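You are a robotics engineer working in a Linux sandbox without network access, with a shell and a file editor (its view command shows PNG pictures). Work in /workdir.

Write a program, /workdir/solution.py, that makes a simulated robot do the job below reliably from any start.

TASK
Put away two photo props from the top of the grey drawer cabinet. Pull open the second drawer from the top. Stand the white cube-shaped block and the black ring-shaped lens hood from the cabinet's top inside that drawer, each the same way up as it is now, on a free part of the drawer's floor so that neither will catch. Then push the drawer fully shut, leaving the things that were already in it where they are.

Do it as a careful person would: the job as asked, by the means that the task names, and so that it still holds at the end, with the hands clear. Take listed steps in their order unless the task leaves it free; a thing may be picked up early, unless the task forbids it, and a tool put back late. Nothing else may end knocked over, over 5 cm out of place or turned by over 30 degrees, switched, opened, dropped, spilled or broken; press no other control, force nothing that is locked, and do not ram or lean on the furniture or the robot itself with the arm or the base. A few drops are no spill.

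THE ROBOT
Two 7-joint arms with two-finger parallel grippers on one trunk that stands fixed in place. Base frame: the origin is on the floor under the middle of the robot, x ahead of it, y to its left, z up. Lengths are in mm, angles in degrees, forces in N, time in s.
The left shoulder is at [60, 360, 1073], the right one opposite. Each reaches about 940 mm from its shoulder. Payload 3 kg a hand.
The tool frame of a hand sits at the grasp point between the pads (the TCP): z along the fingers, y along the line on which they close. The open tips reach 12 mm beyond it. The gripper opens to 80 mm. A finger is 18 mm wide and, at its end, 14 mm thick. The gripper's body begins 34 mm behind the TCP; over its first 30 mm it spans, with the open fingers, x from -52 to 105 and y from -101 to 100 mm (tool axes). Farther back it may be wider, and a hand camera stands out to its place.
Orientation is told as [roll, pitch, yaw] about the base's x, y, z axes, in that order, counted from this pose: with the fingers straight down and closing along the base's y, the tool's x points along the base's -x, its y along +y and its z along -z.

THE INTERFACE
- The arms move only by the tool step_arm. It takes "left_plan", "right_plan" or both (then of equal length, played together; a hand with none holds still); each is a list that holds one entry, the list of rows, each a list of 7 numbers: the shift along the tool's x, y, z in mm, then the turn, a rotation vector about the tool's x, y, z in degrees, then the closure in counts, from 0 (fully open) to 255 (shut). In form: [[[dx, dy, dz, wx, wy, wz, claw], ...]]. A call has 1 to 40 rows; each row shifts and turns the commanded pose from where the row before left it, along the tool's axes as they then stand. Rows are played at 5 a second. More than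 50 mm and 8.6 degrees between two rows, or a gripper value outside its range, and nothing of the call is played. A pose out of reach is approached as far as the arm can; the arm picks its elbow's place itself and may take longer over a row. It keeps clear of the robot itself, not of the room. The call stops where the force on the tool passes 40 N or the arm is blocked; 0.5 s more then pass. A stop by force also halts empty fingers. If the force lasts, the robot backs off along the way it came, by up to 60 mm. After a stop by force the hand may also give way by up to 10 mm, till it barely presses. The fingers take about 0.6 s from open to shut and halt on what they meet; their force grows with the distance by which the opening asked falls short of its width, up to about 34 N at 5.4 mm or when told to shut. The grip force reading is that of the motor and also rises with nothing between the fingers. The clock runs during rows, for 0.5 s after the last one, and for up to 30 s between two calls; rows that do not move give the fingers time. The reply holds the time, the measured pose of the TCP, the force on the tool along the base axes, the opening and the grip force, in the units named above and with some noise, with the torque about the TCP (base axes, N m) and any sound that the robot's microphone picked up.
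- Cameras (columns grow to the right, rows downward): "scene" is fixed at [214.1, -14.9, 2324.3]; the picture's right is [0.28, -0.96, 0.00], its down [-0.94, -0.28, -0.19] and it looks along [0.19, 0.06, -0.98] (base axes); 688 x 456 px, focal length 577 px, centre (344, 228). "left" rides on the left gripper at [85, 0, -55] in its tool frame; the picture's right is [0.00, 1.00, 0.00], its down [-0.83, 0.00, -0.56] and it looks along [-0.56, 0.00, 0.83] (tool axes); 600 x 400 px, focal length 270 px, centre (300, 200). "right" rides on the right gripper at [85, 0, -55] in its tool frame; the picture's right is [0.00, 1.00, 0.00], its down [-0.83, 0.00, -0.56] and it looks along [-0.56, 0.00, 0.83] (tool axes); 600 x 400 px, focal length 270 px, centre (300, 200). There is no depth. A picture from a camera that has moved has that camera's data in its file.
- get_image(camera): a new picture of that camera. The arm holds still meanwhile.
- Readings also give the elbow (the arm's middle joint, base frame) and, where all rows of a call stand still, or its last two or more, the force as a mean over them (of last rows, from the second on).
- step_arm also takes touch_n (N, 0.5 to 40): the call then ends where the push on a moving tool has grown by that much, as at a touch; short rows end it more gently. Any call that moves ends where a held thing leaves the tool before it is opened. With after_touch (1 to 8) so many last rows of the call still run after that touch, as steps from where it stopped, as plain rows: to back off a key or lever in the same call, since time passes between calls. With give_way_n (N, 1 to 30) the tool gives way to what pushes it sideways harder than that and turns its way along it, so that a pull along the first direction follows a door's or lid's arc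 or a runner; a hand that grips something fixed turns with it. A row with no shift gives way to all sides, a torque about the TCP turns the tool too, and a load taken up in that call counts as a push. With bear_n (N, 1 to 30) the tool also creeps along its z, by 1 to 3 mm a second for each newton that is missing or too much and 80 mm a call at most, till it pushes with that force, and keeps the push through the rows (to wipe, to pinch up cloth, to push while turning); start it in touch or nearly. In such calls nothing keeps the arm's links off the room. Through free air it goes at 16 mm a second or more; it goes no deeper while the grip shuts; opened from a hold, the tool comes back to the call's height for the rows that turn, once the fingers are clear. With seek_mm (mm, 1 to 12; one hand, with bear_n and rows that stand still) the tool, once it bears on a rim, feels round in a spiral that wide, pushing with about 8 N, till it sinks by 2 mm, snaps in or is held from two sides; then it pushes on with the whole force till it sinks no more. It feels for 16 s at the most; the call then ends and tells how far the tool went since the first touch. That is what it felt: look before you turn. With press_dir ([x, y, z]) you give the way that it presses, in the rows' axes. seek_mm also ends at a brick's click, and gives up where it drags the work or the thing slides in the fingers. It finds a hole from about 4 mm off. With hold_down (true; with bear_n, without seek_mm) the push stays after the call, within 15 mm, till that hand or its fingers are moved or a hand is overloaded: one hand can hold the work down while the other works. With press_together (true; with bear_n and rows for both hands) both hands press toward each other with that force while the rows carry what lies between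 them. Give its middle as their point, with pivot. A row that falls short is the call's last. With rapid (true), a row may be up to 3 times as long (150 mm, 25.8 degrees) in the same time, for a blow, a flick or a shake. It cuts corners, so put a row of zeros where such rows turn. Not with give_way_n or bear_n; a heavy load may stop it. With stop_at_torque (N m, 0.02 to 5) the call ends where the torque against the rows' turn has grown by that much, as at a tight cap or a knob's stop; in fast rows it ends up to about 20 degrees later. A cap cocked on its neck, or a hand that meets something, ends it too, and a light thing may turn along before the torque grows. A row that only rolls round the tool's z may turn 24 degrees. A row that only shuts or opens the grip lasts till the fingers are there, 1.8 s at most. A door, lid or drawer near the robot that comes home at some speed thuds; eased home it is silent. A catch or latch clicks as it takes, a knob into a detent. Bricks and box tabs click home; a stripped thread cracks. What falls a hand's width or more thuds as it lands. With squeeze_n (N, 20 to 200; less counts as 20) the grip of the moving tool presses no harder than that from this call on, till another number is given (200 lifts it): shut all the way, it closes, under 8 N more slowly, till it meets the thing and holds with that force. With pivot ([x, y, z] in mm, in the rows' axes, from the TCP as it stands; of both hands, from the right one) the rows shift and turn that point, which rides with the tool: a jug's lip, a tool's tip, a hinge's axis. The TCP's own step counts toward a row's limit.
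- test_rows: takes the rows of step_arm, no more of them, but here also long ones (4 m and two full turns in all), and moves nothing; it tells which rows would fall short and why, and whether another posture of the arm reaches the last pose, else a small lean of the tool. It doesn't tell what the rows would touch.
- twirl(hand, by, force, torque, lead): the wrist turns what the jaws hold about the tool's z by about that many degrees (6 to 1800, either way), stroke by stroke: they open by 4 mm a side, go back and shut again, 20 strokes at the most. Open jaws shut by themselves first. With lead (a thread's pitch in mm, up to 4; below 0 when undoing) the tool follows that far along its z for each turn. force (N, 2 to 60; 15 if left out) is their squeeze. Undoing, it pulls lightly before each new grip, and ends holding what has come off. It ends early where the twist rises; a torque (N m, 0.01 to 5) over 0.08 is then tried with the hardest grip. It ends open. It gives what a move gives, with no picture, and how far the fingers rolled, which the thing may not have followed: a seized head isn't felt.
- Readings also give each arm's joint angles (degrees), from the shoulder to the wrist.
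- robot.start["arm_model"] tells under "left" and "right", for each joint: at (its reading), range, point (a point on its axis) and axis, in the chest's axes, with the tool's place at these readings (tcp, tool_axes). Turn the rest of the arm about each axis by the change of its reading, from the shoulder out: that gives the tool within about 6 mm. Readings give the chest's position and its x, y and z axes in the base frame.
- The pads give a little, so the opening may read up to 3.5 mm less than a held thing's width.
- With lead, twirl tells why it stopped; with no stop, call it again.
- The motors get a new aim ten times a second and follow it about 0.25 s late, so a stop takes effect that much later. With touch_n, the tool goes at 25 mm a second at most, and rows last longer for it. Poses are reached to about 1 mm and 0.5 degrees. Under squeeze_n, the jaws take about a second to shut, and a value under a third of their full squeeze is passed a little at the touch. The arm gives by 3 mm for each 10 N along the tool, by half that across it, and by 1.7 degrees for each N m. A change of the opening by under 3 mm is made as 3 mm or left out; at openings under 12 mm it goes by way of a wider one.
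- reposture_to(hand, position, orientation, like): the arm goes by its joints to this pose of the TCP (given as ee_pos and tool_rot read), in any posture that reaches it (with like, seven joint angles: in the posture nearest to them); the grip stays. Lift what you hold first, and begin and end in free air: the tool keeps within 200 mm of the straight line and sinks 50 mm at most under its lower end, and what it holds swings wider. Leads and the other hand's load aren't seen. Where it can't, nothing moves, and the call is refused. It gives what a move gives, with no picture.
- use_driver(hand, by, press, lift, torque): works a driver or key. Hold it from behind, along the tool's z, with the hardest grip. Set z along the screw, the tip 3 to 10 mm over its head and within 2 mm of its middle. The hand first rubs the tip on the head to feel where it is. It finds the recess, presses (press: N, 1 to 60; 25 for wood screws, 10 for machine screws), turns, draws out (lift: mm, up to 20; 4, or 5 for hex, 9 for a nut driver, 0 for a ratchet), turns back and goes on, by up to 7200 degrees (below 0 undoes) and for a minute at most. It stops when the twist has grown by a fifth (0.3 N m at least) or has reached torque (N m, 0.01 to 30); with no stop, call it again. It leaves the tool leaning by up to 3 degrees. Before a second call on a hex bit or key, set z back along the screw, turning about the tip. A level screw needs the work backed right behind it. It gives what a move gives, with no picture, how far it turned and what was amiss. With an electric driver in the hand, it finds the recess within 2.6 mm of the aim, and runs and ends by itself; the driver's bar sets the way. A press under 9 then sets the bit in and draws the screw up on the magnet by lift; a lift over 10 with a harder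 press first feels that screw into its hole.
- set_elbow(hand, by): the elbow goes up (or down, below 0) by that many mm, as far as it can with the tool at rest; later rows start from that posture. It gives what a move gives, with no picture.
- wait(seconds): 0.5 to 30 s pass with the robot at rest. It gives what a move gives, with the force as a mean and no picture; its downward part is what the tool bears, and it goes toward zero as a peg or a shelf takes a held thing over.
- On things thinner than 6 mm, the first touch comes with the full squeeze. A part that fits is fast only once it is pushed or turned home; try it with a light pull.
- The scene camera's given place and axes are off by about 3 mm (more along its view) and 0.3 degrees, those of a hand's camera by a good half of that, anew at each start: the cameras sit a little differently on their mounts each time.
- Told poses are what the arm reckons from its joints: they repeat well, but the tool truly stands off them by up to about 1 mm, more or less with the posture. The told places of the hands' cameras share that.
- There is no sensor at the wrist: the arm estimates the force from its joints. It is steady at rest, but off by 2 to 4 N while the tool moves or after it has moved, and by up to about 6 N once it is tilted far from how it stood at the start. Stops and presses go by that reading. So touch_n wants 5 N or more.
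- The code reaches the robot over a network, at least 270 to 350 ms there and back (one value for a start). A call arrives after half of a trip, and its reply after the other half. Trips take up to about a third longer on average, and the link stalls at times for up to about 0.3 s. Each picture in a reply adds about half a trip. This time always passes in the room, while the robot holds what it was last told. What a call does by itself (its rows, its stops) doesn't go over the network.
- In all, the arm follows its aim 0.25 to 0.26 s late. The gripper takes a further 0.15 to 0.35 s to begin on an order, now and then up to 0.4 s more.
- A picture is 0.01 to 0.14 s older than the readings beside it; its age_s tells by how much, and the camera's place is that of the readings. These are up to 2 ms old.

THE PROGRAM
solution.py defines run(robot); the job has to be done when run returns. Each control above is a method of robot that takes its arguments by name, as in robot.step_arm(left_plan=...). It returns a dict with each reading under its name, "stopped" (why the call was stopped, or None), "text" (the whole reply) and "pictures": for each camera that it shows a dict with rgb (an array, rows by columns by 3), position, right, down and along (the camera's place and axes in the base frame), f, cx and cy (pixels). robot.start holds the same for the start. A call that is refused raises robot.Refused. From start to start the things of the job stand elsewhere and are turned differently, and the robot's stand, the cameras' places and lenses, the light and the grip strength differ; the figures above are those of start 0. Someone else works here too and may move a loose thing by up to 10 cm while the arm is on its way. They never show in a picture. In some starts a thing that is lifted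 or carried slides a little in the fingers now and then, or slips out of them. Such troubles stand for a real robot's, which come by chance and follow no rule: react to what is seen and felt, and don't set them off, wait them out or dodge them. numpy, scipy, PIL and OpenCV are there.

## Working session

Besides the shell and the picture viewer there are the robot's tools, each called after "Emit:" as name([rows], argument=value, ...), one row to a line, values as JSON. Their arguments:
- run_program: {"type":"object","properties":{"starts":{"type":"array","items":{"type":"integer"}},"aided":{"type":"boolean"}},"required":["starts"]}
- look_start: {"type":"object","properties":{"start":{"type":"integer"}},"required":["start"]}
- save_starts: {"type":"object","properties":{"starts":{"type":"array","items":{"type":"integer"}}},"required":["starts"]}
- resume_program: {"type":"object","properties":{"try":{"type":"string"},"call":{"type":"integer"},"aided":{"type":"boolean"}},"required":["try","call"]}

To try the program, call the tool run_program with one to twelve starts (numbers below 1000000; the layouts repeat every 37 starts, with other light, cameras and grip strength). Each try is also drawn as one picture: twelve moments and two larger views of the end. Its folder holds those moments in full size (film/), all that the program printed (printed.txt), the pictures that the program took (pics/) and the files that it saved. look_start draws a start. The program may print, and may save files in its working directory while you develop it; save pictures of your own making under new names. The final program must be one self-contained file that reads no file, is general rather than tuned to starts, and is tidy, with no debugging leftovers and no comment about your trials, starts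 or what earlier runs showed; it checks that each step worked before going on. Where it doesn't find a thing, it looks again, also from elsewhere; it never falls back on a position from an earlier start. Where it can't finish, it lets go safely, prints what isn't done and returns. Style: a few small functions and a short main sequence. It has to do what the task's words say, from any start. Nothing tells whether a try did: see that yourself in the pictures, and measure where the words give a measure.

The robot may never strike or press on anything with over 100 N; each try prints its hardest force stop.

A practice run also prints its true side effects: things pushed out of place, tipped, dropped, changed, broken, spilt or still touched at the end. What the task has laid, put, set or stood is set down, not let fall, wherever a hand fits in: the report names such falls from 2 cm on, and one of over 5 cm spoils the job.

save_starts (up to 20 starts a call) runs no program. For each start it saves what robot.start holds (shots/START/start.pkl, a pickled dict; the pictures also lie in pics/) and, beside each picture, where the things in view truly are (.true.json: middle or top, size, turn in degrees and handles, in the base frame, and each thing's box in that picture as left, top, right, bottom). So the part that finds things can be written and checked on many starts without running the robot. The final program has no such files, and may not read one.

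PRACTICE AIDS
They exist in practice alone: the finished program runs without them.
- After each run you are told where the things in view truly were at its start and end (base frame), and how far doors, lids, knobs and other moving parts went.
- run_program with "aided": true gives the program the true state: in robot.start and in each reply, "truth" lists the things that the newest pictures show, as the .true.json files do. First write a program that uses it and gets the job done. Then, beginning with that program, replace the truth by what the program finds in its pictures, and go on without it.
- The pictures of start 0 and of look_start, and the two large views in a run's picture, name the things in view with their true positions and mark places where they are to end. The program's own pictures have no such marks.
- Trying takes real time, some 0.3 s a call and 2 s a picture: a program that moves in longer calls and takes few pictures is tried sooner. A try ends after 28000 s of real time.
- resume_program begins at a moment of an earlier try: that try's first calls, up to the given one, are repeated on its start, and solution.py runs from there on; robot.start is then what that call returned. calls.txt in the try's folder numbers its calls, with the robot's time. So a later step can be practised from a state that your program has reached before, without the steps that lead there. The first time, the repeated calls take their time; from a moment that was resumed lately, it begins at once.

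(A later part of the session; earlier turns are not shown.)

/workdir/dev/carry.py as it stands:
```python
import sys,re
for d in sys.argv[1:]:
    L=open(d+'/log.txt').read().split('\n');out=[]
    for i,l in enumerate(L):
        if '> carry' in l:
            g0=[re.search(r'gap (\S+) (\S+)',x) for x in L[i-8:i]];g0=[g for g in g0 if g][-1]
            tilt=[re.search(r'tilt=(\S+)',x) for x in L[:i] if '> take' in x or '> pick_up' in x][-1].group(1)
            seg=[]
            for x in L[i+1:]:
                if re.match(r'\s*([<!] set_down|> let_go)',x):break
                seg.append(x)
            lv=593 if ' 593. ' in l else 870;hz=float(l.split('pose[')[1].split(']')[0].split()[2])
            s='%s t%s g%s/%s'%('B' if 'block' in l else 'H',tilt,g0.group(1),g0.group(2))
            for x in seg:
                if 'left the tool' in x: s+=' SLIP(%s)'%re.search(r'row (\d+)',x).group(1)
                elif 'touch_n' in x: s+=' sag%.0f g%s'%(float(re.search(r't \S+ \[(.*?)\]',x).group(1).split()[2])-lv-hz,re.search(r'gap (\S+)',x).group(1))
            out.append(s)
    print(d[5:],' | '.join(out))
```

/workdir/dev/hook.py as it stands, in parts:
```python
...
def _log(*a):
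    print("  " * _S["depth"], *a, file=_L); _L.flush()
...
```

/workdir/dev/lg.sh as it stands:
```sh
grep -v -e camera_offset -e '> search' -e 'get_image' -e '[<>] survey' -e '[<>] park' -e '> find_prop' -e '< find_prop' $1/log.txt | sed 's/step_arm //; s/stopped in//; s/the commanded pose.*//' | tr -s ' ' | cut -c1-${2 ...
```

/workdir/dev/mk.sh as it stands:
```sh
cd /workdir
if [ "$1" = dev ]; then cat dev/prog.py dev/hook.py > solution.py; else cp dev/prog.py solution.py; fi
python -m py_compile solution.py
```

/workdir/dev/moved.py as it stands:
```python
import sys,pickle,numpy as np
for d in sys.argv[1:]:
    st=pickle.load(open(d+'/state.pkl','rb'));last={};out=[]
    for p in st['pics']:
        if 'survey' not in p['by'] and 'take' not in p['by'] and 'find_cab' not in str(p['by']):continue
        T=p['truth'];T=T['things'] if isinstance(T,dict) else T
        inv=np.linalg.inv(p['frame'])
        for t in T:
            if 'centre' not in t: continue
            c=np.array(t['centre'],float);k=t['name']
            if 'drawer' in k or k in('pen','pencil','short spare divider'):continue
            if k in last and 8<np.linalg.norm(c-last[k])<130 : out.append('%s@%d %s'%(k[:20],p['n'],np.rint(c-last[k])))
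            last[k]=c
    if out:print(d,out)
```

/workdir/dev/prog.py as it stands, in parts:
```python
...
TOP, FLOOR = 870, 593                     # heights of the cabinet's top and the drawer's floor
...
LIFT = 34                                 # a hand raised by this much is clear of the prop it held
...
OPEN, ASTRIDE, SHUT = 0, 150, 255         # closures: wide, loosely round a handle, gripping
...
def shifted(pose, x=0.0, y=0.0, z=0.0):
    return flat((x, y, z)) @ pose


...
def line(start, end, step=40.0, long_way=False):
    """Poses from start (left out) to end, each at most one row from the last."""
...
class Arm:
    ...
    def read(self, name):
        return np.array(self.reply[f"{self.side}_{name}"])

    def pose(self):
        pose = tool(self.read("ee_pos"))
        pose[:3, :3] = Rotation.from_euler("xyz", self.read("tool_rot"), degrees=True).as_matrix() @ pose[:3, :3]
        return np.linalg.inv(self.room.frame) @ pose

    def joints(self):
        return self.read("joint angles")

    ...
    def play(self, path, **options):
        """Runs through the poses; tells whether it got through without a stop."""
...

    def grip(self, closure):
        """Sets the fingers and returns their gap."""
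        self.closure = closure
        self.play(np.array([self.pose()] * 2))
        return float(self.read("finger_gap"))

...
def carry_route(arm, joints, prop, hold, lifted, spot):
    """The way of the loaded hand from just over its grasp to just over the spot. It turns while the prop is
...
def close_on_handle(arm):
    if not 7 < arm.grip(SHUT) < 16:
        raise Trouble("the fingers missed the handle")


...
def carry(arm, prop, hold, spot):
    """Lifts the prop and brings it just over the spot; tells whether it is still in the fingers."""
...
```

Emit:
run_program(starts=[14,15,16,17,18,19,21,22,23,24,8,11], aided=true)

```text
start 14: the program ran to its end; ended at 238 s after 101 calls; force stops 0; side effects: none; picture: runs/017_start14/film.png
truly, at the start (base frame, mm): second gear cabinet drawer middle [805.0, 240.0, 609.0], slid to 0.0 (shut 0.0, open 445.0); square display block middle [848.0, -43.0, 905.0], turned -127.0 degrees; fifty-five millimetre lens hood middle [929.0, 359.0, 891.0], turned 28.0 degrees; grey card middle [696.0, 301.0, 871.0], turned -51.0 degrees; pen middle [811.0, 529.0, 945.0], turned 46.0 degrees; pencil middle [840.0, 517.0, 959.0], turned 105.0 degrees; pen middle [803.0, 555.0, 945.0], turned -16.0 degrees
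truly, at the end (base frame, mm): second gear cabinet drawer middle [805.0, 240.0, 609.0], slid to -0.0 (shut 0.0, open 445.0)
truly, parts that move: second gear cabinet drawer slides from 0 (shut) to 445 (open) mm: 0 at the start, 0 to 369.3 on the way, -0 at the end; top gear cabinet drawer slides from 0 (shut) to 445 (open) mm: 0 at the start, 0 to 0 on the way, 0 at the end; third gear cabinet drawer slides from 0 (shut) to 445 (open) mm: 0 at the start, 0 to 0 on the way, 0 at the end; bottom gear cabinet drawer slides from 0 (shut) to 445 (open) mm: 0 at the start, 0 to 0 on the way, 0 at the end

start 15: the program ran to its end; ended at 234 s after 101 calls; force stops 0; side effects: none; picture: runs/017_start15/film.png
truly, at the start (base frame, mm): second gear cabinet drawer middle [805.0, 240.0, 609.0], slid to 0.0 (shut 0.0, open 445.0); square display block middle [535.0, 247.0, 905.0], turned 24.0 degrees; fifty-five millimetre lens hood middle [809.0, 429.0, 891.0], turned 150.0 degrees; grey card middle [697.0, 301.0, 871.0], turned -51.0 degrees; pen middle [811.0, 529.0, 945.0], turned 46.0 degrees; pencil middle [840.0, 517.0, 959.0], turned 105.0 degrees; pen middle [804.0, 554.0, 945.0], turned -16.0 degrees; pencil middle [823.0, 579.0, 959.0], turned -74.0 degrees; pen middle [859.0, 540.0, 945.0], turned 163.0 degrees; pen pot middle [832.0, 548.0, 919.0], turned -135.0 degrees; marker pen middle [845.0, 558.0, 941.0], turned -28.0 degrees; top gear cabinet drawer middle [805.0, 240.0, 744.0], slid to 0.0 (shut 0.0, open 445.0); short spare divider middle [871.0, 98.0, 887.0], turned 52.0 degrees
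truly, at the end (base frame, mm): second gear cabinet drawer middle [805.0, 240.0, 609.0], slid to 0.0 (shut 0.0, open 445.0)
truly, parts that move: second gear cabinet drawer slides from 0 (shut) to 445 (open) mm: 0 at the start, 0 to 366.3 on the way, 0 at the end; top gear cabinet drawer slides from 0 (shut) to 445 (open) mm: 0 at the start, 0 to 0 on the way, 0 at the end; third gear cabinet drawer slides from 0 (shut) to 445 (open) mm: 0 at the start, 0 to 0 on the way, 0 at the end; bottom gear cabinet drawer slides from 0 (shut) to 445 (open) mm: 0 at the start, 0 to 0 on the way, 0 at the end

start 16: the program ran to its end; ended at 246 s after 98 calls; force stops 0; side effects: none; picture: runs/017_start16/film.png
truly, at the start (base frame, mm): second gear cabinet drawer middle [876.0, 240.0, 609.0], slid to 0.0 (shut 0.0, open 445.0); square display block middle [647.0, 227.0, 905.0], turned -41.0 degrees; fifty-five millimetre lens hood middle [864.0, 218.0, 891.0], turned 52.0 degrees; grey card middle [767.0, 301.0, 871.0], turned -51.0 degrees; boxed flash middle [520.0, 704.0, 1177.0], turned -42.0 degrees
truly, at the end (base frame, mm): second gear cabinet drawer middle [876.0, 240.0, 609.0], slid to -0.0 (shut 0.0, open 445.0)
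truly, parts that move: second gear cabinet drawer slides from 0 (shut) to 445 (open) mm: 0 at the start, 0 to 398.2 on the way, -0 at the end; top gear cabinet drawer slides from 0 (shut) to 445 (open) mm: 0 at the start, 0 to 0 on the way, 0 at the end; third gear cabinet drawer slides from 0 (shut) to 445 (open) mm: 0 at the start, 0 to 0 on the way, 0 at the end; bottom gear cabinet drawer slides from 0 (shut) to 445 (open) mm: 0 at the start, 0 to 0 on the way, 0 at the end

start 17: the program ran to its end; ended at 304 s after 118 calls; force stops 1, the hardest at 40 N; side effects: none; picture: runs/017_start17/film.png
truly, at the start (base frame, mm): second gear cabinet drawer middle [841.0, 346.0, 609.0], slid to 0.0 (shut 0.0, open 445.0); square display block middle [734.0, 232.0, 905.0], turned -35.0 degrees; fifty-five millimetre lens hood middle [812.0, 525.0, 891.0], turned -135.0 degrees; boxed flash middle [484.0, 810.0, 1177.0], turned -42.0 degrees; grey card middle [732.0, 407.0, 871.0], turned -51.0 degrees
truly, at the end (base frame, mm): second gear cabinet drawer middle [841.0, 346.0, 609.0], slid to -0.0 (shut 0.0, open 445.0)
truly, parts that move: second gear cabinet drawer slides from 0 (shut) to 445 (open) mm: 0 at the start, 0 to 396.7 on the way, -0 at the end; top gear cabinet drawer slides from 0 (shut) to 445 (open) mm: 0 at the start, 0 to 0 on the way, 0 at the end; third gear cabinet drawer slides from 0 (shut) to 445 (open) mm: 0 at the start, 0 to 0 on the way, 0 at the end; bottom gear cabinet drawer slides from 0 (shut) to 445 (open) mm: 0 at the start, 0 to 0 on the way, 0 at the end
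lens hood: it slipped out of the fingers

start 18: the program ran to its end; ended at 299 s after 121 calls; force stops 0; side effects: none; picture: runs/017_start18/film.png
truly, at the start (base frame, mm): second gear cabinet drawer middle [841.0, 275.0, 609.0], slid to 0.0 (shut 0.0, open 445.0); square display block middle [853.0, 19.0, 905.0], turned -23.0 degrees; fifty-five millimetre lens hood middle [851.0, 226.0, 891.0], turned -47.0 degrees; grey card middle [732.0, 336.0, 871.0], turned -51.0 degrees; pen middle [846.0, 564.0, 945.0], turned 46.0 degrees; pencil middle [875.0, 552.0, 959.0], turned 105.0 degrees; pen middle [839.0, 590.0, 945.0], turned -16.0 degrees
truly, at the end (base frame, mm): second gear cabinet drawer middle [841.0, 275.0, 609.0], slid to -0.0 (shut 0.0, open 445.0)
truly, parts that move: second gear cabinet drawer slides from 0 (shut) to 445 (open) mm: 0 at the start, 0 to 398.6 on the way, -0 at the end; top gear cabinet drawer slides from 0 (shut) to 445 (open) mm: 0 at the start, 0 to 0 on the way, 0 at the end; third gear cabinet drawer slides from 0 (shut) to 445 (open) mm: 0 at the start, 0 to 0 on the way, 0 at the end; bottom gear cabinet drawer slides from 0 (shut) to 445 (open) mm: 0 at the start, 0 to 0 on the way, 0 at the end

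start 19: the program ran to its end; ended at 250 s after 98 calls; force stops 0; side effects: none; picture: runs/017_start19/film.png
truly, at the start (base frame, mm): second gear cabinet drawer middle [876.0, 311.0, 609.0], slid to 0.0 (shut 0.0, open 445.0); square display block middle [780.0, 202.0, 905.0], turned -119.0 degrees; fifty-five millimetre lens hood middle [934.0, 330.0, 891.0], turned -78.0 degrees; grey card middle [767.0, 371.0, 871.0], turned -51.0 degrees
truly, at the end (base frame, mm): second gear cabinet drawer middle [876.0, 311.0, 609.0], slid to -0.0 (shut 0.0, open 445.0)
truly, parts that move: second gear cabinet drawer slides from 0 (shut) to 445 (open) mm: 0 at the start, 0 to 399.4 on the way, -0 at the end; top gear cabinet drawer slides from 0 (shut) to 445 (open) mm: 0 at the start, 0 to 0 on the way, 0 at the end; third gear cabinet drawer slides from 0 (shut) to 445 (open) mm: 0 at the start, 0 to 0 on the way, 0 at the end; bottom gear cabinet drawer slides from 0 (shut) to 445 (open) mm: 0 at the start, 0 to 0 on the way, 0 at the end

start 21: the program ran to its end; ended at 272 s after 119 calls; force stops 1, the hardest at 40 N; side effects: none; picture: runs/017_start21/film.png
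truly, at the start (base frame, mm): second gear cabinet drawer middle [770.0, 275.0, 609.0], slid to 0.0 (shut 0.0, open 445.0); square display block middle [771.0, 43.0, 905.0], turned 47.0 degrees; fifty-five millimetre lens hood middle [933.0, 401.0, 891.0], turned -123.0 degrees; grey card middle [661.0, 336.0, 871.0], turned -51.0 degrees; short spare divider middle [836.0, 133.0, 887.0], turned 52.0 degrees; pen middle [776.0, 564.0, 945.0], turned 46.0 degrees
truly, at the end (base frame, mm): second gear cabinet drawer middle [770.0, 275.0, 609.0], slid to 0.0 (shut 0.0, open 445.0)
truly, parts that move: second gear cabinet drawer slides from 0 (shut) to 445 (open) mm: 0 at the start, 0 to 345.6 on the way, 0 at the end; top gear cabinet drawer slides from 0 (shut) to 445 (open) mm: 0 at the start, 0 to 0 on the way, 0 at the end; third gear cabinet drawer slides from 0 (shut) to 445 (open) mm: 0 at the start, 0 to 0 on the way, 0 at the end; bottom gear cabinet drawer slides from 0 (shut) to 445 (open) mm: 0 at the start, 0 to 0 on the way, 0 at the end

start 22: the program ran to its end; ended at 252 s after 98 calls; force stops 0; side effects: none; picture: runs/017_start22/film.png
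truly, at the start (base frame, mm): second gear cabinet drawer middle [841.0, 346.0, 609.0], slid to 0.0 (shut 0.0, open 445.0); square display block middle [747.0, 169.0, 905.0], turned -42.0 degrees; fifty-five millimetre lens hood middle [936.0, 432.0, 891.0], turned -69.0 degrees; grey card middle [732.0, 407.0, 871.0], turned -51.0 degrees
truly, at the end (base frame, mm): second gear cabinet drawer middle [841.0, 346.0, 609.0], slid to 0.0 (shut 0.0, open 445.0)
truly, parts that move: second gear cabinet drawer slides from 0 (shut) to 445 (open) mm: 0 at the start, 0 to 398.8 on the way, 0 at the end; top gear cabinet drawer slides from 0 (shut) to 445 (open) mm: 0 at the start, 0 to 0 on the way, 0 at the end; third gear cabinet drawer slides from 0 (shut) to 445 (open) mm: 0 at the start, 0 to 0 on the way, 0 at the end; bottom gear cabinet drawer slides from 0 (shut) to 445 (open) mm: 0 at the start, 0 to 0 on the way, 0 at the end

start 23: the program ran to its end; ended at 242 s after 101 calls; force stops 0; side effects: none; picture: runs/017_start23/film.png
truly, at the start (base frame, mm): second gear cabinet drawer middle [805.0, 240.0, 609.0], slid to 0.0 (shut 0.0, open 445.0); square display block middle [617.0, 162.0, 905.0], turned 166.0 degrees; fifty-five millimetre lens hood middle [794.0, 213.0, 891.0], turned -18.0 degrees; grey card middle [696.0, 301.0, 871.0], turned -51.0 degrees; pen middle [811.0, 529.0, 945.0], turned 46.0 degrees; pencil middle [840.0, 517.0, 959.0], turned 105.0 degrees; short spare divider middle [871.0, 98.0, 887.0], turned 52.0 degrees; pen middle [803.0, 555.0, 945.0], turned -16.0 degrees
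truly, at the end (base frame, mm): second gear cabinet drawer middle [805.0, 240.0, 609.0], slid to -0.0 (shut 0.0, open 445.0)
truly, parts that move: second gear cabinet drawer slides from 0 (shut) to 445 (open) mm: 0 at the start, 0 to 367.9 on the way, -0 at the end; top gear cabinet drawer slides from 0 (shut) to 445 (open) mm: 0 at the start, 0 to 0 on the way, 0 at the end; third gear cabinet drawer slides from 0 (shut) to 445 (open) mm: 0 at the start, 0 to 0 on the way, 0 at the end; bottom gear cabinet drawer slides from 0 (shut) to 445 (open) mm: 0 at the start, 0 to 0 on the way, 0 at the end

start 24: the program ran to its end; ended at 284 s after 118 calls; force stops 0; side effects: none; picture: runs/017_start24/film.png
truly, at the start (base frame, mm): second gear cabinet drawer middle [841.0, 275.0, 609.0], slid to 0.0 (shut 0.0, open 445.0); square display block middle [620.0, 258.0, 905.0], turned -132.0 degrees; fifty-five millimetre lens hood middle [829.0, 251.0, 891.0], turned -92.0 degrees; grey card middle [732.0, 336.0, 871.0], turned -51.0 degrees
truly, at the end (base frame, mm): second gear cabinet drawer middle [841.0, 275.0, 609.0], slid to -0.0 (shut 0.0, open 445.0)
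truly, parts that move: second gear cabinet drawer slides from 0 (shut) to 445 (open) mm: 0 at the start, 0 to 399.3 on the way, -0 at the end; top gear cabinet drawer slides from 0 (shut) to 445 (open) mm: 0 at the start, 0 to 0 on the way, 0 at the end; third gear cabinet drawer slides from 0 (shut) to 445 (open) mm: 0 at the start, 0 to 0 on the way, 0 at the end; bottom gear cabinet drawer slides from 0 (shut) to 445 (open) mm: 0 at the start, 0 to 0 on the way, 0 at the end
white block: it slipped out of the fingers

start 8: the program ran to its end; ended at 125 s after 56 calls; force stops 0; side effects: display block tipped; display block was dropped, not set down; square display block was let fall 28 cm into its place; picture: runs/017_start8/film.png
truly, at the start (base frame, mm): second gear cabinet drawer middle [841.0, 275.0, 609.0], slid to 0.0 (shut 0.0, open 445.0); square display block middle [660.0, 197.0, 905.0], turned -73.0 degrees; fifty-five millimetre lens hood middle [931.0, 439.0, 891.0], turned 78.0 degrees; grey card middle [732.0, 336.0, 871.0], turned -51.0 degrees; boxed flash middle [484.0, 739.0, 1177.0], turned -42.0 degrees
truly, at the end (base frame, mm): second gear cabinet drawer middle [559.0, -6.0, 609.0], slid to 397.9 (shut 0.0, open 445.0); square display block middle [524.0, -141.0, 632.0], turned -61.0 degrees; second gear cabinet drawer inside top [605.0, 39.0, 593.0], turned -45.0 degrees; fifty-five millimetre lens hood middle [931.0, 439.0, 891.0], turned 78.0 degrees
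truly, parts that move: second gear cabinet drawer slides from 0 (shut) to 445 (open) mm: 0 at the start, 0 to 397.9 on the way, 397.9 at the end; top gear cabinet drawer slides from 0 (shut) to 445 (open) mm: 0 at the start, 0 to 0 on the way, 0 at the end; third gear cabinet drawer slides from 0 (shut) to 445 (open) mm: 0 at the start, 0 to 0 on the way, 0 at the end; bottom gear cabinet drawer slides from 0 (shut) to 445 (open) mm: 0 at the start, 0 to 0 on the way, 0 at the end
white block: it slipped out of the fingers
Not done: standing the props in it, shutting the drawer, drawing the hand back (there is no way to bring the white block to a free place)

start 11: the program ran to its end; ended at 241 s after 101 calls; force stops 0; side effects: none; picture: runs/017_start11/film.png
truly, at the start (base frame, mm): second gear cabinet drawer middle [805.0, 240.0, 609.0], slid to 0.0 (shut 0.0, open 445.0); square display block middle [597.0, 192.0, 905.0], turned 123.0 degrees; fifty-five millimetre lens hood middle [854.0, 277.0, 891.0], turned 45.0 degrees; grey card middle [696.0, 301.0, 871.0], turned -51.0 degrees; pencil middle [840.0, 517.0, 959.0], turned 105.0 degrees; pen middle [803.0, 555.0, 945.0], turned -16.0 degrees; pen pot middle [831.0, 548.0, 919.0], turned -135.0 degrees
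truly, at the end (base frame, mm): second gear cabinet drawer middle [805.0, 240.0, 609.0], slid to -0.0 (shut 0.0, open 445.0)
truly, parts that move: second gear cabinet drawer slides from 0 (shut) to 445 (open) mm: 0 at the start, 0 to 369.7 on the way, -0 at the end; top gear cabinet drawer slides from 0 (shut) to 445 (open) mm: 0 at the start, 0 to 0 on the way, 0 at the end; third gear cabinet drawer slides from 0 (shut) to 445 (open) mm: 0 at the start, 0 to 0 on the way, 0 at the end; bottom gear cabinet drawer slides from 0 (shut) to 445 (open) mm: 0 at the start, 0 to 0 on the way, 0 at the end
```

```bash
cd /workdir
python dev/carry.py runs/017*; for s in 8 17; do echo == $s; sh dev/lg.sh runs/017_start$s 210 | grep -B4 -A4 -e 'left the tool' -e 'row [0-9]* (left hand): [^t]' -e 'passed' | cut -c1-230| head -22; done; echo == 21;  sh dev/lg.sh runs/017_start21 400 | grep -e ' row ' -e '> take P' -e '! ' | grep -v 'changed by as much'; sh dev/lg.sh runs/017_start17 400 | grep -e ' row ' -e '> take P' -e '! ' | grep -v 'changed by as much'
```

```text
017_start11 B t10 g69.9/40.1 sag-0 g69.9 | H t10 g67.5/39.3 sag-0 g67.5
017_start14 B t30 g69.9/30.5 sag-0 g69.9 | H t-30 g70.1/31.4 sag-0 g70.1
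017_start15 B t10 g69.8/43.8 sag1 g69.8 | H t0 g69.4/44.1 sag0 g69.1
017_start16 B t0 g70.0/40.9 sag-0 g70.0 | H t10 g68.0/40.4 sag-0 g68.0
017_start17 B t10 g70.0/26.0 sag0 g70.0 | H t0 g70.4/26.0 SLIP(9) | H t-20 g71.1/26.1 sag5 g68.0
017_start18 B t38 g69.9/36.0 sag2 g69.9 | B t0 g70.2/36.2 sag-1 g70.2 | H t10 g70.7/36.7 sag-0 g70.5
017_start19 B t0 g70.2/45.4 sag-0 g70.2 | H t-30 g68.2/44.8 sag-0 g68.2
017_start21 B t30 g69.9/22.3 sag-0 g69.9 | H t30 g71.0/21.7 sag-0 g71.0 | H t0 g70.6/22.1 sag-0 g70.6
017_start22 B t0 g69.9/21.4 sag-0 g69.9 | H t-30 g70.5/21.4 sag-1 g70.5
017_start23 B t0 g69.8/35.0 sag0 g69.8 | H t10 g70.5/35.4 sag-0 g70.4
017_start24 B t0 g69.8/29.0 SLIP(7) | B t0 g69.8/28.7 sag-1 g69.8 | H t0 g70.2/28.5 sag-0 g70.2
017_start8 B t0 g69.8/42.0 SLIP(13)
== 8
 #40 l 11 {'touch_n': 7} t 96.3 [ 48.5 73.8 923.3] F [-0.4, -2.0, 2.7] gap 79.9 0.0 q [ 56 30 -44 110 27 51 15] 
 #41 l 2 t 98.4 [ 48.3 73.6 923.3] F [-0.2, -2.1, 2.5] gap 69.8 42.0 q [ 56 30 -44 110 27 51 15] 
 < take pose[-0.5 0. 53.3] cpu 0.2
 > carry left white block pose[-0.5 0. 53.3] [-73.4 82. 593. 20. ]
 #42 l 19 t 102.0 [-74.4 81.7 924.2] F [-1.5, 0.1, 1.5] gap 0.0 31.2 q [ 81 24 -57 123 28 46 72] row 13 (left hand): the held thing left the tool; 
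 TRUE square displ [-286.3 -69.8 632. ] yaw 73.9 tilt 89
 < carry bool cpu 0.0
 > let_go left white block
 #43 l 2 t 103.8 [-74.4 81.6 924.3] F [-1.5, -0.5, 1.3] gap 79.9 0.1 q [ 81 24 -57 123 28 46 72] 
== 17
 TRUE handle [-107.1 -1.2 625. ] frame yaw 44.86
 < run_drawer None cpu 0.0
 #14 l 2 t 33.1 [-110.4 -0.3 626.4] F [1.4, -1.5, -0.8] gap 16.7 0.1 q [ 73 75 -37 100 -66 33 73] 
 #15 l 3 t 34.5 [-112.2 0.6 626.2] F [0.2, -0.7, -1.3] gap 17.0 0.6 q [ 66 69 -35 104 -68 16 70] 
 #16 l 2 t 35.8 [-111.2 -0.1 628.2] F [-0.1, -1.3, -1.5] gap 11.9 25.8 q [ 65 68 -35 104 -68 16 70] row 1 (left hand): the force on the tool passed its limit at 40 N (the readings are from after the stop); 
 < roll_on_handle None cpu 0.0
 #17 test_rows l 
 > run_drawer left 400
 #18 l 21 {'give_way_n': 8, 'touch_n': 20} t 49.0 [-400.4 -0.3 629.6] F [6.8, -0.1, 0.4] gap 11.9 25.9 q [ 80 62 -16 100 -50 44 66] 
--
 #62 l 2 t 156.4 [338.5 148.3 899.6] F [0.3, -1.6, 0.6] gap 70.4 26.0 q [ 13 61 -44 62 40 71 1] 
 TRUE fifty-five m [339.5 148.3 891. ] yaw 0.1 tilt 0
 < take pose[ 0.2 0. 29.6] cpu 0.1
 > carry left lens hood pose[ 0.2 0. 29.6] [-173.5 72. 593. 40. ]
 #63 l 23 t 159.3 [122.9 89.6 932.2] F [-0.8, -1.4, -0.2] gap 0.0 20.2 q [ 52 41 -58 104 41 59 49] row 9 (left hand): the held thing left the tool; 
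 TRUE fifty-five m [188.9 111.9 893. ] yaw 31.1 tilt 0
 < carry bool cpu 0.0
 > let_go left lens hood
 #64 l 2 t 161.2 [123. 89.8 932.2] F [-0.8, -0.6, 0.1] gap 79.9 0.0 q [ 52 41 -58 104 41 59 49] 
== 21
 #16 l 2 t 31.5 [-110.7 0.7 627.5] F [0.3, -1.4, -1.0] gap 11.8 22.3 q [ 67 62 -24 106 -67 30 70] row 1 (left hand): the force on the tool passed its limit at 40 N (the readings are from after the stop); 
 > take Plan(m=107.2 left tilt=30 place=[ 67.8 -163.6 870. 271.4] spot=[-44.7 72. 593. 20. ]) white block
 > take Plan(m=93.5 left tilt=30 place=[435. -23.3 870. 315. ] spot=[330. 30. 870. 285.]) lens hood
 > take Plan(m=118.8 left tilt=0 place=[329.2 31.3 870. 285. ] spot=[-134.7 42. 593. 0. ]) lens hood
 #16 l 2 t 35.8 [-111.2 -0.1 628.2] F [-0.1, -1.3, -1.5] gap 11.9 25.8 q [ 65 68 -35 104 -68 16 70] row 1 (left hand): the force on the tool passed its limit at 40 N (the readings are from after the stop); 
 > take Plan(m=150.9 left tilt=10 place=[ 76.6 -5. 870. 280.4] spot=[-71.5 92. 593. 20. ]) white block
 > take Plan(m=146.5 left tilt=0 place=[337.2 148.8 870. 345. ] spot=[-173.5 72. 593. 40. ]) lens hood
 #63 l 23 t 159.3 [122.9 89.6 932.2] F [-0.8, -1.4, -0.2] gap 0.0 20.2 q [ 52 41 -58 104 41 59 49] row 9 (left hand): the held thing left the tool; 
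 > take Plan(m=125.7 left tilt=-20 place=[188.7 113.2 870. 270. ] spot=[-179.5 52. 593. 40. ]) lens hood
```

```bash
cd /workdir; python dev/moved.py runs/017*; python - <<'E'
s=open('dev/prog.py').read()
def rep(a,b):
    global s
    assert s.count(a)==1,(a,s.count(a)); s=s.replace(a,b)
rep('''    def grip(self, closure):''','''    def grip(self, closure, **options):''')
rep('''self.play(np.array([self.pose()] * 2))''','''self.play(np.array([self.pose()] * 2), **options)''')
rep('''    if not 7 < arm.grip(SHUT) < 16:''','''    arm.grip(215, give_way_n=4)
    if not 7 < arm.grip(SHUT, give_way_n=4) < 16:''')
open('dev/prog.py','w').write(s)
E
cat > dev/drop.py <<'E'

# dev only: lets each prop fall once on its way down into the drawer
_dropped = set()
_carry = carry
def carry(arm, prop, hold, spot):
    if spot[2] != FLOOR or prop in _dropped or arm.pose()[2, 3] < TOP:
        return _carry(arm, prop, hold, spot)
    _dropped.add(prop)
    lifted = shifted(arm.pose(), z=LIFT)
    path = np.vstack([line(arm.pose(), lifted, 12), carry_route(arm, arm.joints(), prop, hold, lifted, spot).path])
    k = np.argmax(path[:, 2, 3] < lifted[2, 3] - 5) + int(arm.read("joint angles")[0] * 10) % 3 - 1
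    rows = arm.rows(path[:k + 3])
    for r in rows[k:]: r[6] = 0
    arm.reply = arm.robot.step_arm(left_plan=[rows]); arm.closure = OPEN
    _log("DROPPED at", path[k][:3, 3])
    return False
E
cat dev/prog.py dev/hook.py dev/drop.py > solution.py
```

```text
runs/017_start21 ['fifty-five millimetr@70 [-114.  -36.    0.]']
runs/017_start24 ['square display block@48 [  9. -14.   0.]']
runs/017_start8 ['sixty-seven millimet@50 [ 20. -38.   0.]', 'fifty-five millimetr@50 [ 20. -16.   0.]']
```

Emit:
run_program(starts=[17,21,4,9,14,23], aided=true)

```text
start 17: the program ran to its end; ended at 369 s after 153 calls; force stops 0; side effects: display block tipped; display block was dropped, not set down; picture: runs/018_start17/film.png
truly, at the start (base frame, mm): second gear cabinet drawer middle [841.0, 346.0, 609.0], slid to 0.0 (shut 0.0, open 445.0); square display block middle [734.0, 232.0, 905.0], turned -35.0 degrees; fifty-five millimetre lens hood middle [812.0, 525.0, 891.0], turned -135.0 degrees; boxed flash middle [484.0, 810.0, 1177.0], turned -42.0 degrees; grey card middle [732.0, 407.0, 871.0], turned -51.0 degrees
truly, at the end (base frame, mm): second gear cabinet drawer middle [841.0, 346.0, 609.0], slid to 0.0 (shut 0.0, open 445.0)
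truly, parts that move: second gear cabinet drawer slides from 0 (shut) to 445 (open) mm: 0 at the start, 0 to 400.6 on the way, 0 at the end; top gear cabinet drawer slides from 0 (shut) to 445 (open) mm: 0 at the start, 0 to 0 on the way, -0 at the end; third gear cabinet drawer slides from 0 (shut) to 445 (open) mm: 0 at the start, 0 to 0 on the way, 0 at the end; bottom gear cabinet drawer slides from 0 (shut) to 445 (open) mm: 0 at the start, 0 to 0 on the way, 0 at the end
white block: it slipped out of the fingers
white block: it slipped out of the fingers
lens hood: it slipped out of the fingers

start 21: the program ran to its end; ended at 321 s after 142 calls; force stops 0; side effects: none; picture: runs/018_start21/film.png
truly, at the start (base frame, mm): second gear cabinet drawer middle [770.0, 275.0, 609.0], slid to 0.0 (shut 0.0, open 445.0); square display block middle [771.0, 43.0, 905.0], turned 47.0 degrees; fifty-five millimetre lens hood middle [933.0, 401.0, 891.0], turned -123.0 degrees; grey card middle [661.0, 336.0, 871.0], turned -51.0 degrees; short spare divider middle [836.0, 133.0, 887.0], turned 52.0 degrees; pen middle [776.0, 564.0, 945.0], turned 46.0 degrees
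truly, at the end (base frame, mm): second gear cabinet drawer middle [770.0, 275.0, 609.0], slid to 0.0 (shut 0.0, open 445.0)
truly, parts that move: second gear cabinet drawer slides from 0 (shut) to 445 (open) mm: 0 at the start, 0 to 348.6 on the way, 0 at the end; top gear cabinet drawer slides from 0 (shut) to 445 (open) mm: 0 at the start, 0 to 0 on the way, 0 at the end; third gear cabinet drawer slides from 0 (shut) to 445 (open) mm: 0 at the start, 0 to 0 on the way, 0 at the end; bottom gear cabinet drawer slides from 0 (shut) to 445 (open) mm: 0 at the start, 0 to 0 on the way, 0 at the end
white block: it slipped out of the fingers
lens hood: it slipped out of the fingers

start 4: the program ran to its end; ended at 346 s after 142 calls; force stops 0; side effects: none; picture: runs/018_start4/film.png
truly, at the start (base frame, mm): second gear cabinet drawer middle [841.0, 275.0, 609.0], slid to 0.0 (shut 0.0, open 445.0); square display block middle [620.0, 238.0, 905.0], turned 73.0 degrees; fifty-five millimetre lens hood middle [764.0, 91.0, 891.0], turned -82.0 degrees; grey card middle [732.0, 336.0, 871.0], turned -51.0 degrees
truly, at the end (base frame, mm): second gear cabinet drawer middle [841.0, 275.0, 609.0], slid to -0.0 (shut 0.0, open 445.0)
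truly, parts that move: second gear cabinet drawer slides from 0 (shut) to 445 (open) mm: 0 at the start, 0 to 397.6 on the way, -0 at the end; top gear cabinet drawer slides from 0 (shut) to 445 (open) mm: 0 at the start, 0 to 0 on the way, 0 at the end; third gear cabinet drawer slides from 0 (shut) to 445 (open) mm: 0 at the start, 0 to 0 on the way, 0 at the end; bottom gear cabinet drawer slides from 0 (shut) to 445 (open) mm: 0 at the start, 0 to 0 on the way, 0 at the end
white block: it slipped out of the fingers
lens hood: it slipped out of the fingers

start 9: the program ran to its end; ended at 359 s after 145 calls; force stops 0; side effects: none; picture: runs/018_start9/film.png
truly, at the start (base frame, mm): second gear cabinet drawer middle [805.0, 310.0, 609.0], slid to 0.0 (shut 0.0, open 445.0); square display block middle [776.0, 247.0, 905.0], turned -122.0 degrees; fifty-five millimetre lens hood middle [861.0, 431.0, 891.0], turned 122.0 degrees; grey card middle [697.0, 371.0, 871.0], turned -51.0 degrees; pen middle [811.0, 600.0, 945.0], turned 46.0 degrees; pencil middle [840.0, 588.0, 959.0], turned 105.0 degrees; pen middle [804.0, 625.0, 945.0], turned -16.0 degrees; pencil middle [823.0, 649.0, 959.0], turned -74.0 degrees; pen middle [859.0, 611.0, 945.0], turned 163.0 degrees; short spare divider middle [871.0, 169.0, 887.0], turned 52.0 degrees; marker pen middle [845.0, 629.0, 941.0], turned -28.0 degrees; pen pot middle [832.0, 619.0, 919.0], turned -135.0 degrees
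truly, at the end (base frame, mm): second gear cabinet drawer middle [805.0, 310.0, 609.0], slid to -0.0 (shut 0.0, open 445.0)
truly, parts that move: second gear cabinet drawer slides from 0 (shut) to 445 (open) mm: 0 at the start, 0 to 400.1 on the way, -0 at the end; top gear cabinet drawer slides from 0 (shut) to 445 (open) mm: 0 at the start, 0 to 0 on the way, 0 at the end; third gear cabinet drawer slides from 0 (shut) to 445 (open) mm: 0 at the start, 0 to 0 on the way, 0 at the end; bottom gear cabinet drawer slides from 0 (shut) to 445 (open) mm: 0 at the start, 0 to 0 on the way, 0 at the end
white block: it slipped out of the fingers
lens hood: it slipped out of the fingers

start 14: the program ran to its end; ended at 335 s after 145 calls; force stops 0; side effects: none; picture: runs/018_start14/film.png
truly, at the start (base frame, mm): second gear cabinet drawer middle [805.0, 240.0, 609.0], slid to 0.0 (shut 0.0, open 445.0); square display block middle [848.0, -43.0, 905.0], turned -127.0 degrees; fifty-five millimetre lens hood middle [929.0, 359.0, 891.0], turned 28.0 degrees; grey card middle [696.0, 301.0, 871.0], turned -51.0 degrees; pen middle [811.0, 529.0, 945.0], turned 46.0 degrees; pencil middle [840.0, 517.0, 959.0], turned 105.0 degrees; pen middle [803.0, 555.0, 945.0], turned -16.0 degrees
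truly, at the end (base frame, mm): second gear cabinet drawer middle [805.0, 240.0, 609.0], slid to -0.0 (shut 0.0, open 445.0)
truly, parts that move: second gear cabinet drawer slides from 0 (shut) to 445 (open) mm: 0 at the start, 0 to 369 on the way, -0 at the end; top gear cabinet drawer slides from 0 (shut) to 445 (open) mm: 0 at the start, 0 to 0 on the way, 0 at the end; third gear cabinet drawer slides from 0 (shut) to 445 (open) mm: 0 at the start, 0 to 0 on the way, 0 at the end; bottom gear cabinet drawer slides from 0 (shut) to 445 (open) mm: 0 at the start, 0 to 0 on the way, 0 at the end
white block: it slipped out of the fingers
lens hood: it slipped out of the fingers

start 23: the program ran to its end; ended at 325 s after 145 calls; force stops 0; side effects: none; picture: runs/018_start23/film.png
truly, at the start (base frame, mm): second gear cabinet drawer middle [805.0, 240.0, 609.0], slid to 0.0 (shut 0.0, open 445.0); square display block middle [617.0, 162.0, 905.0], turned 166.0 degrees; fifty-five millimetre lens hood middle [794.0, 213.0, 891.0], turned -18.0 degrees; grey card middle [696.0, 301.0, 871.0], turned -51.0 degrees; pen middle [811.0, 529.0, 945.0], turned 46.0 degrees; pencil middle [840.0, 517.0, 959.0], turned 105.0 degrees; short spare divider middle [871.0, 98.0, 887.0], turned 52.0 degrees; pen middle [803.0, 555.0, 945.0], turned -16.0 degrees
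truly, at the end (base frame, mm): second gear cabinet drawer middle [805.0, 240.0, 609.0], slid to 0.0 (shut 0.0, open 445.0)
truly, parts that move: second gear cabinet drawer slides from 0 (shut) to 445 (open) mm: 0 at the start, 0 to 367 on the way, 0 at the end; top gear cabinet drawer slides from 0 (shut) to 445 (open) mm: 0 at the start, 0 to 0 on the way, 0 at the end; third gear cabinet drawer slides from 0 (shut) to 445 (open) mm: 0 at the start, 0 to 0 on the way, 0 at the end; bottom gear cabinet drawer slides from 0 (shut) to 445 (open) mm: 0 at the start, 0 to 0 on the way, 0 at the end
white block: it slipped out of the fingers
lens hood: it slipped out of the fingers
```

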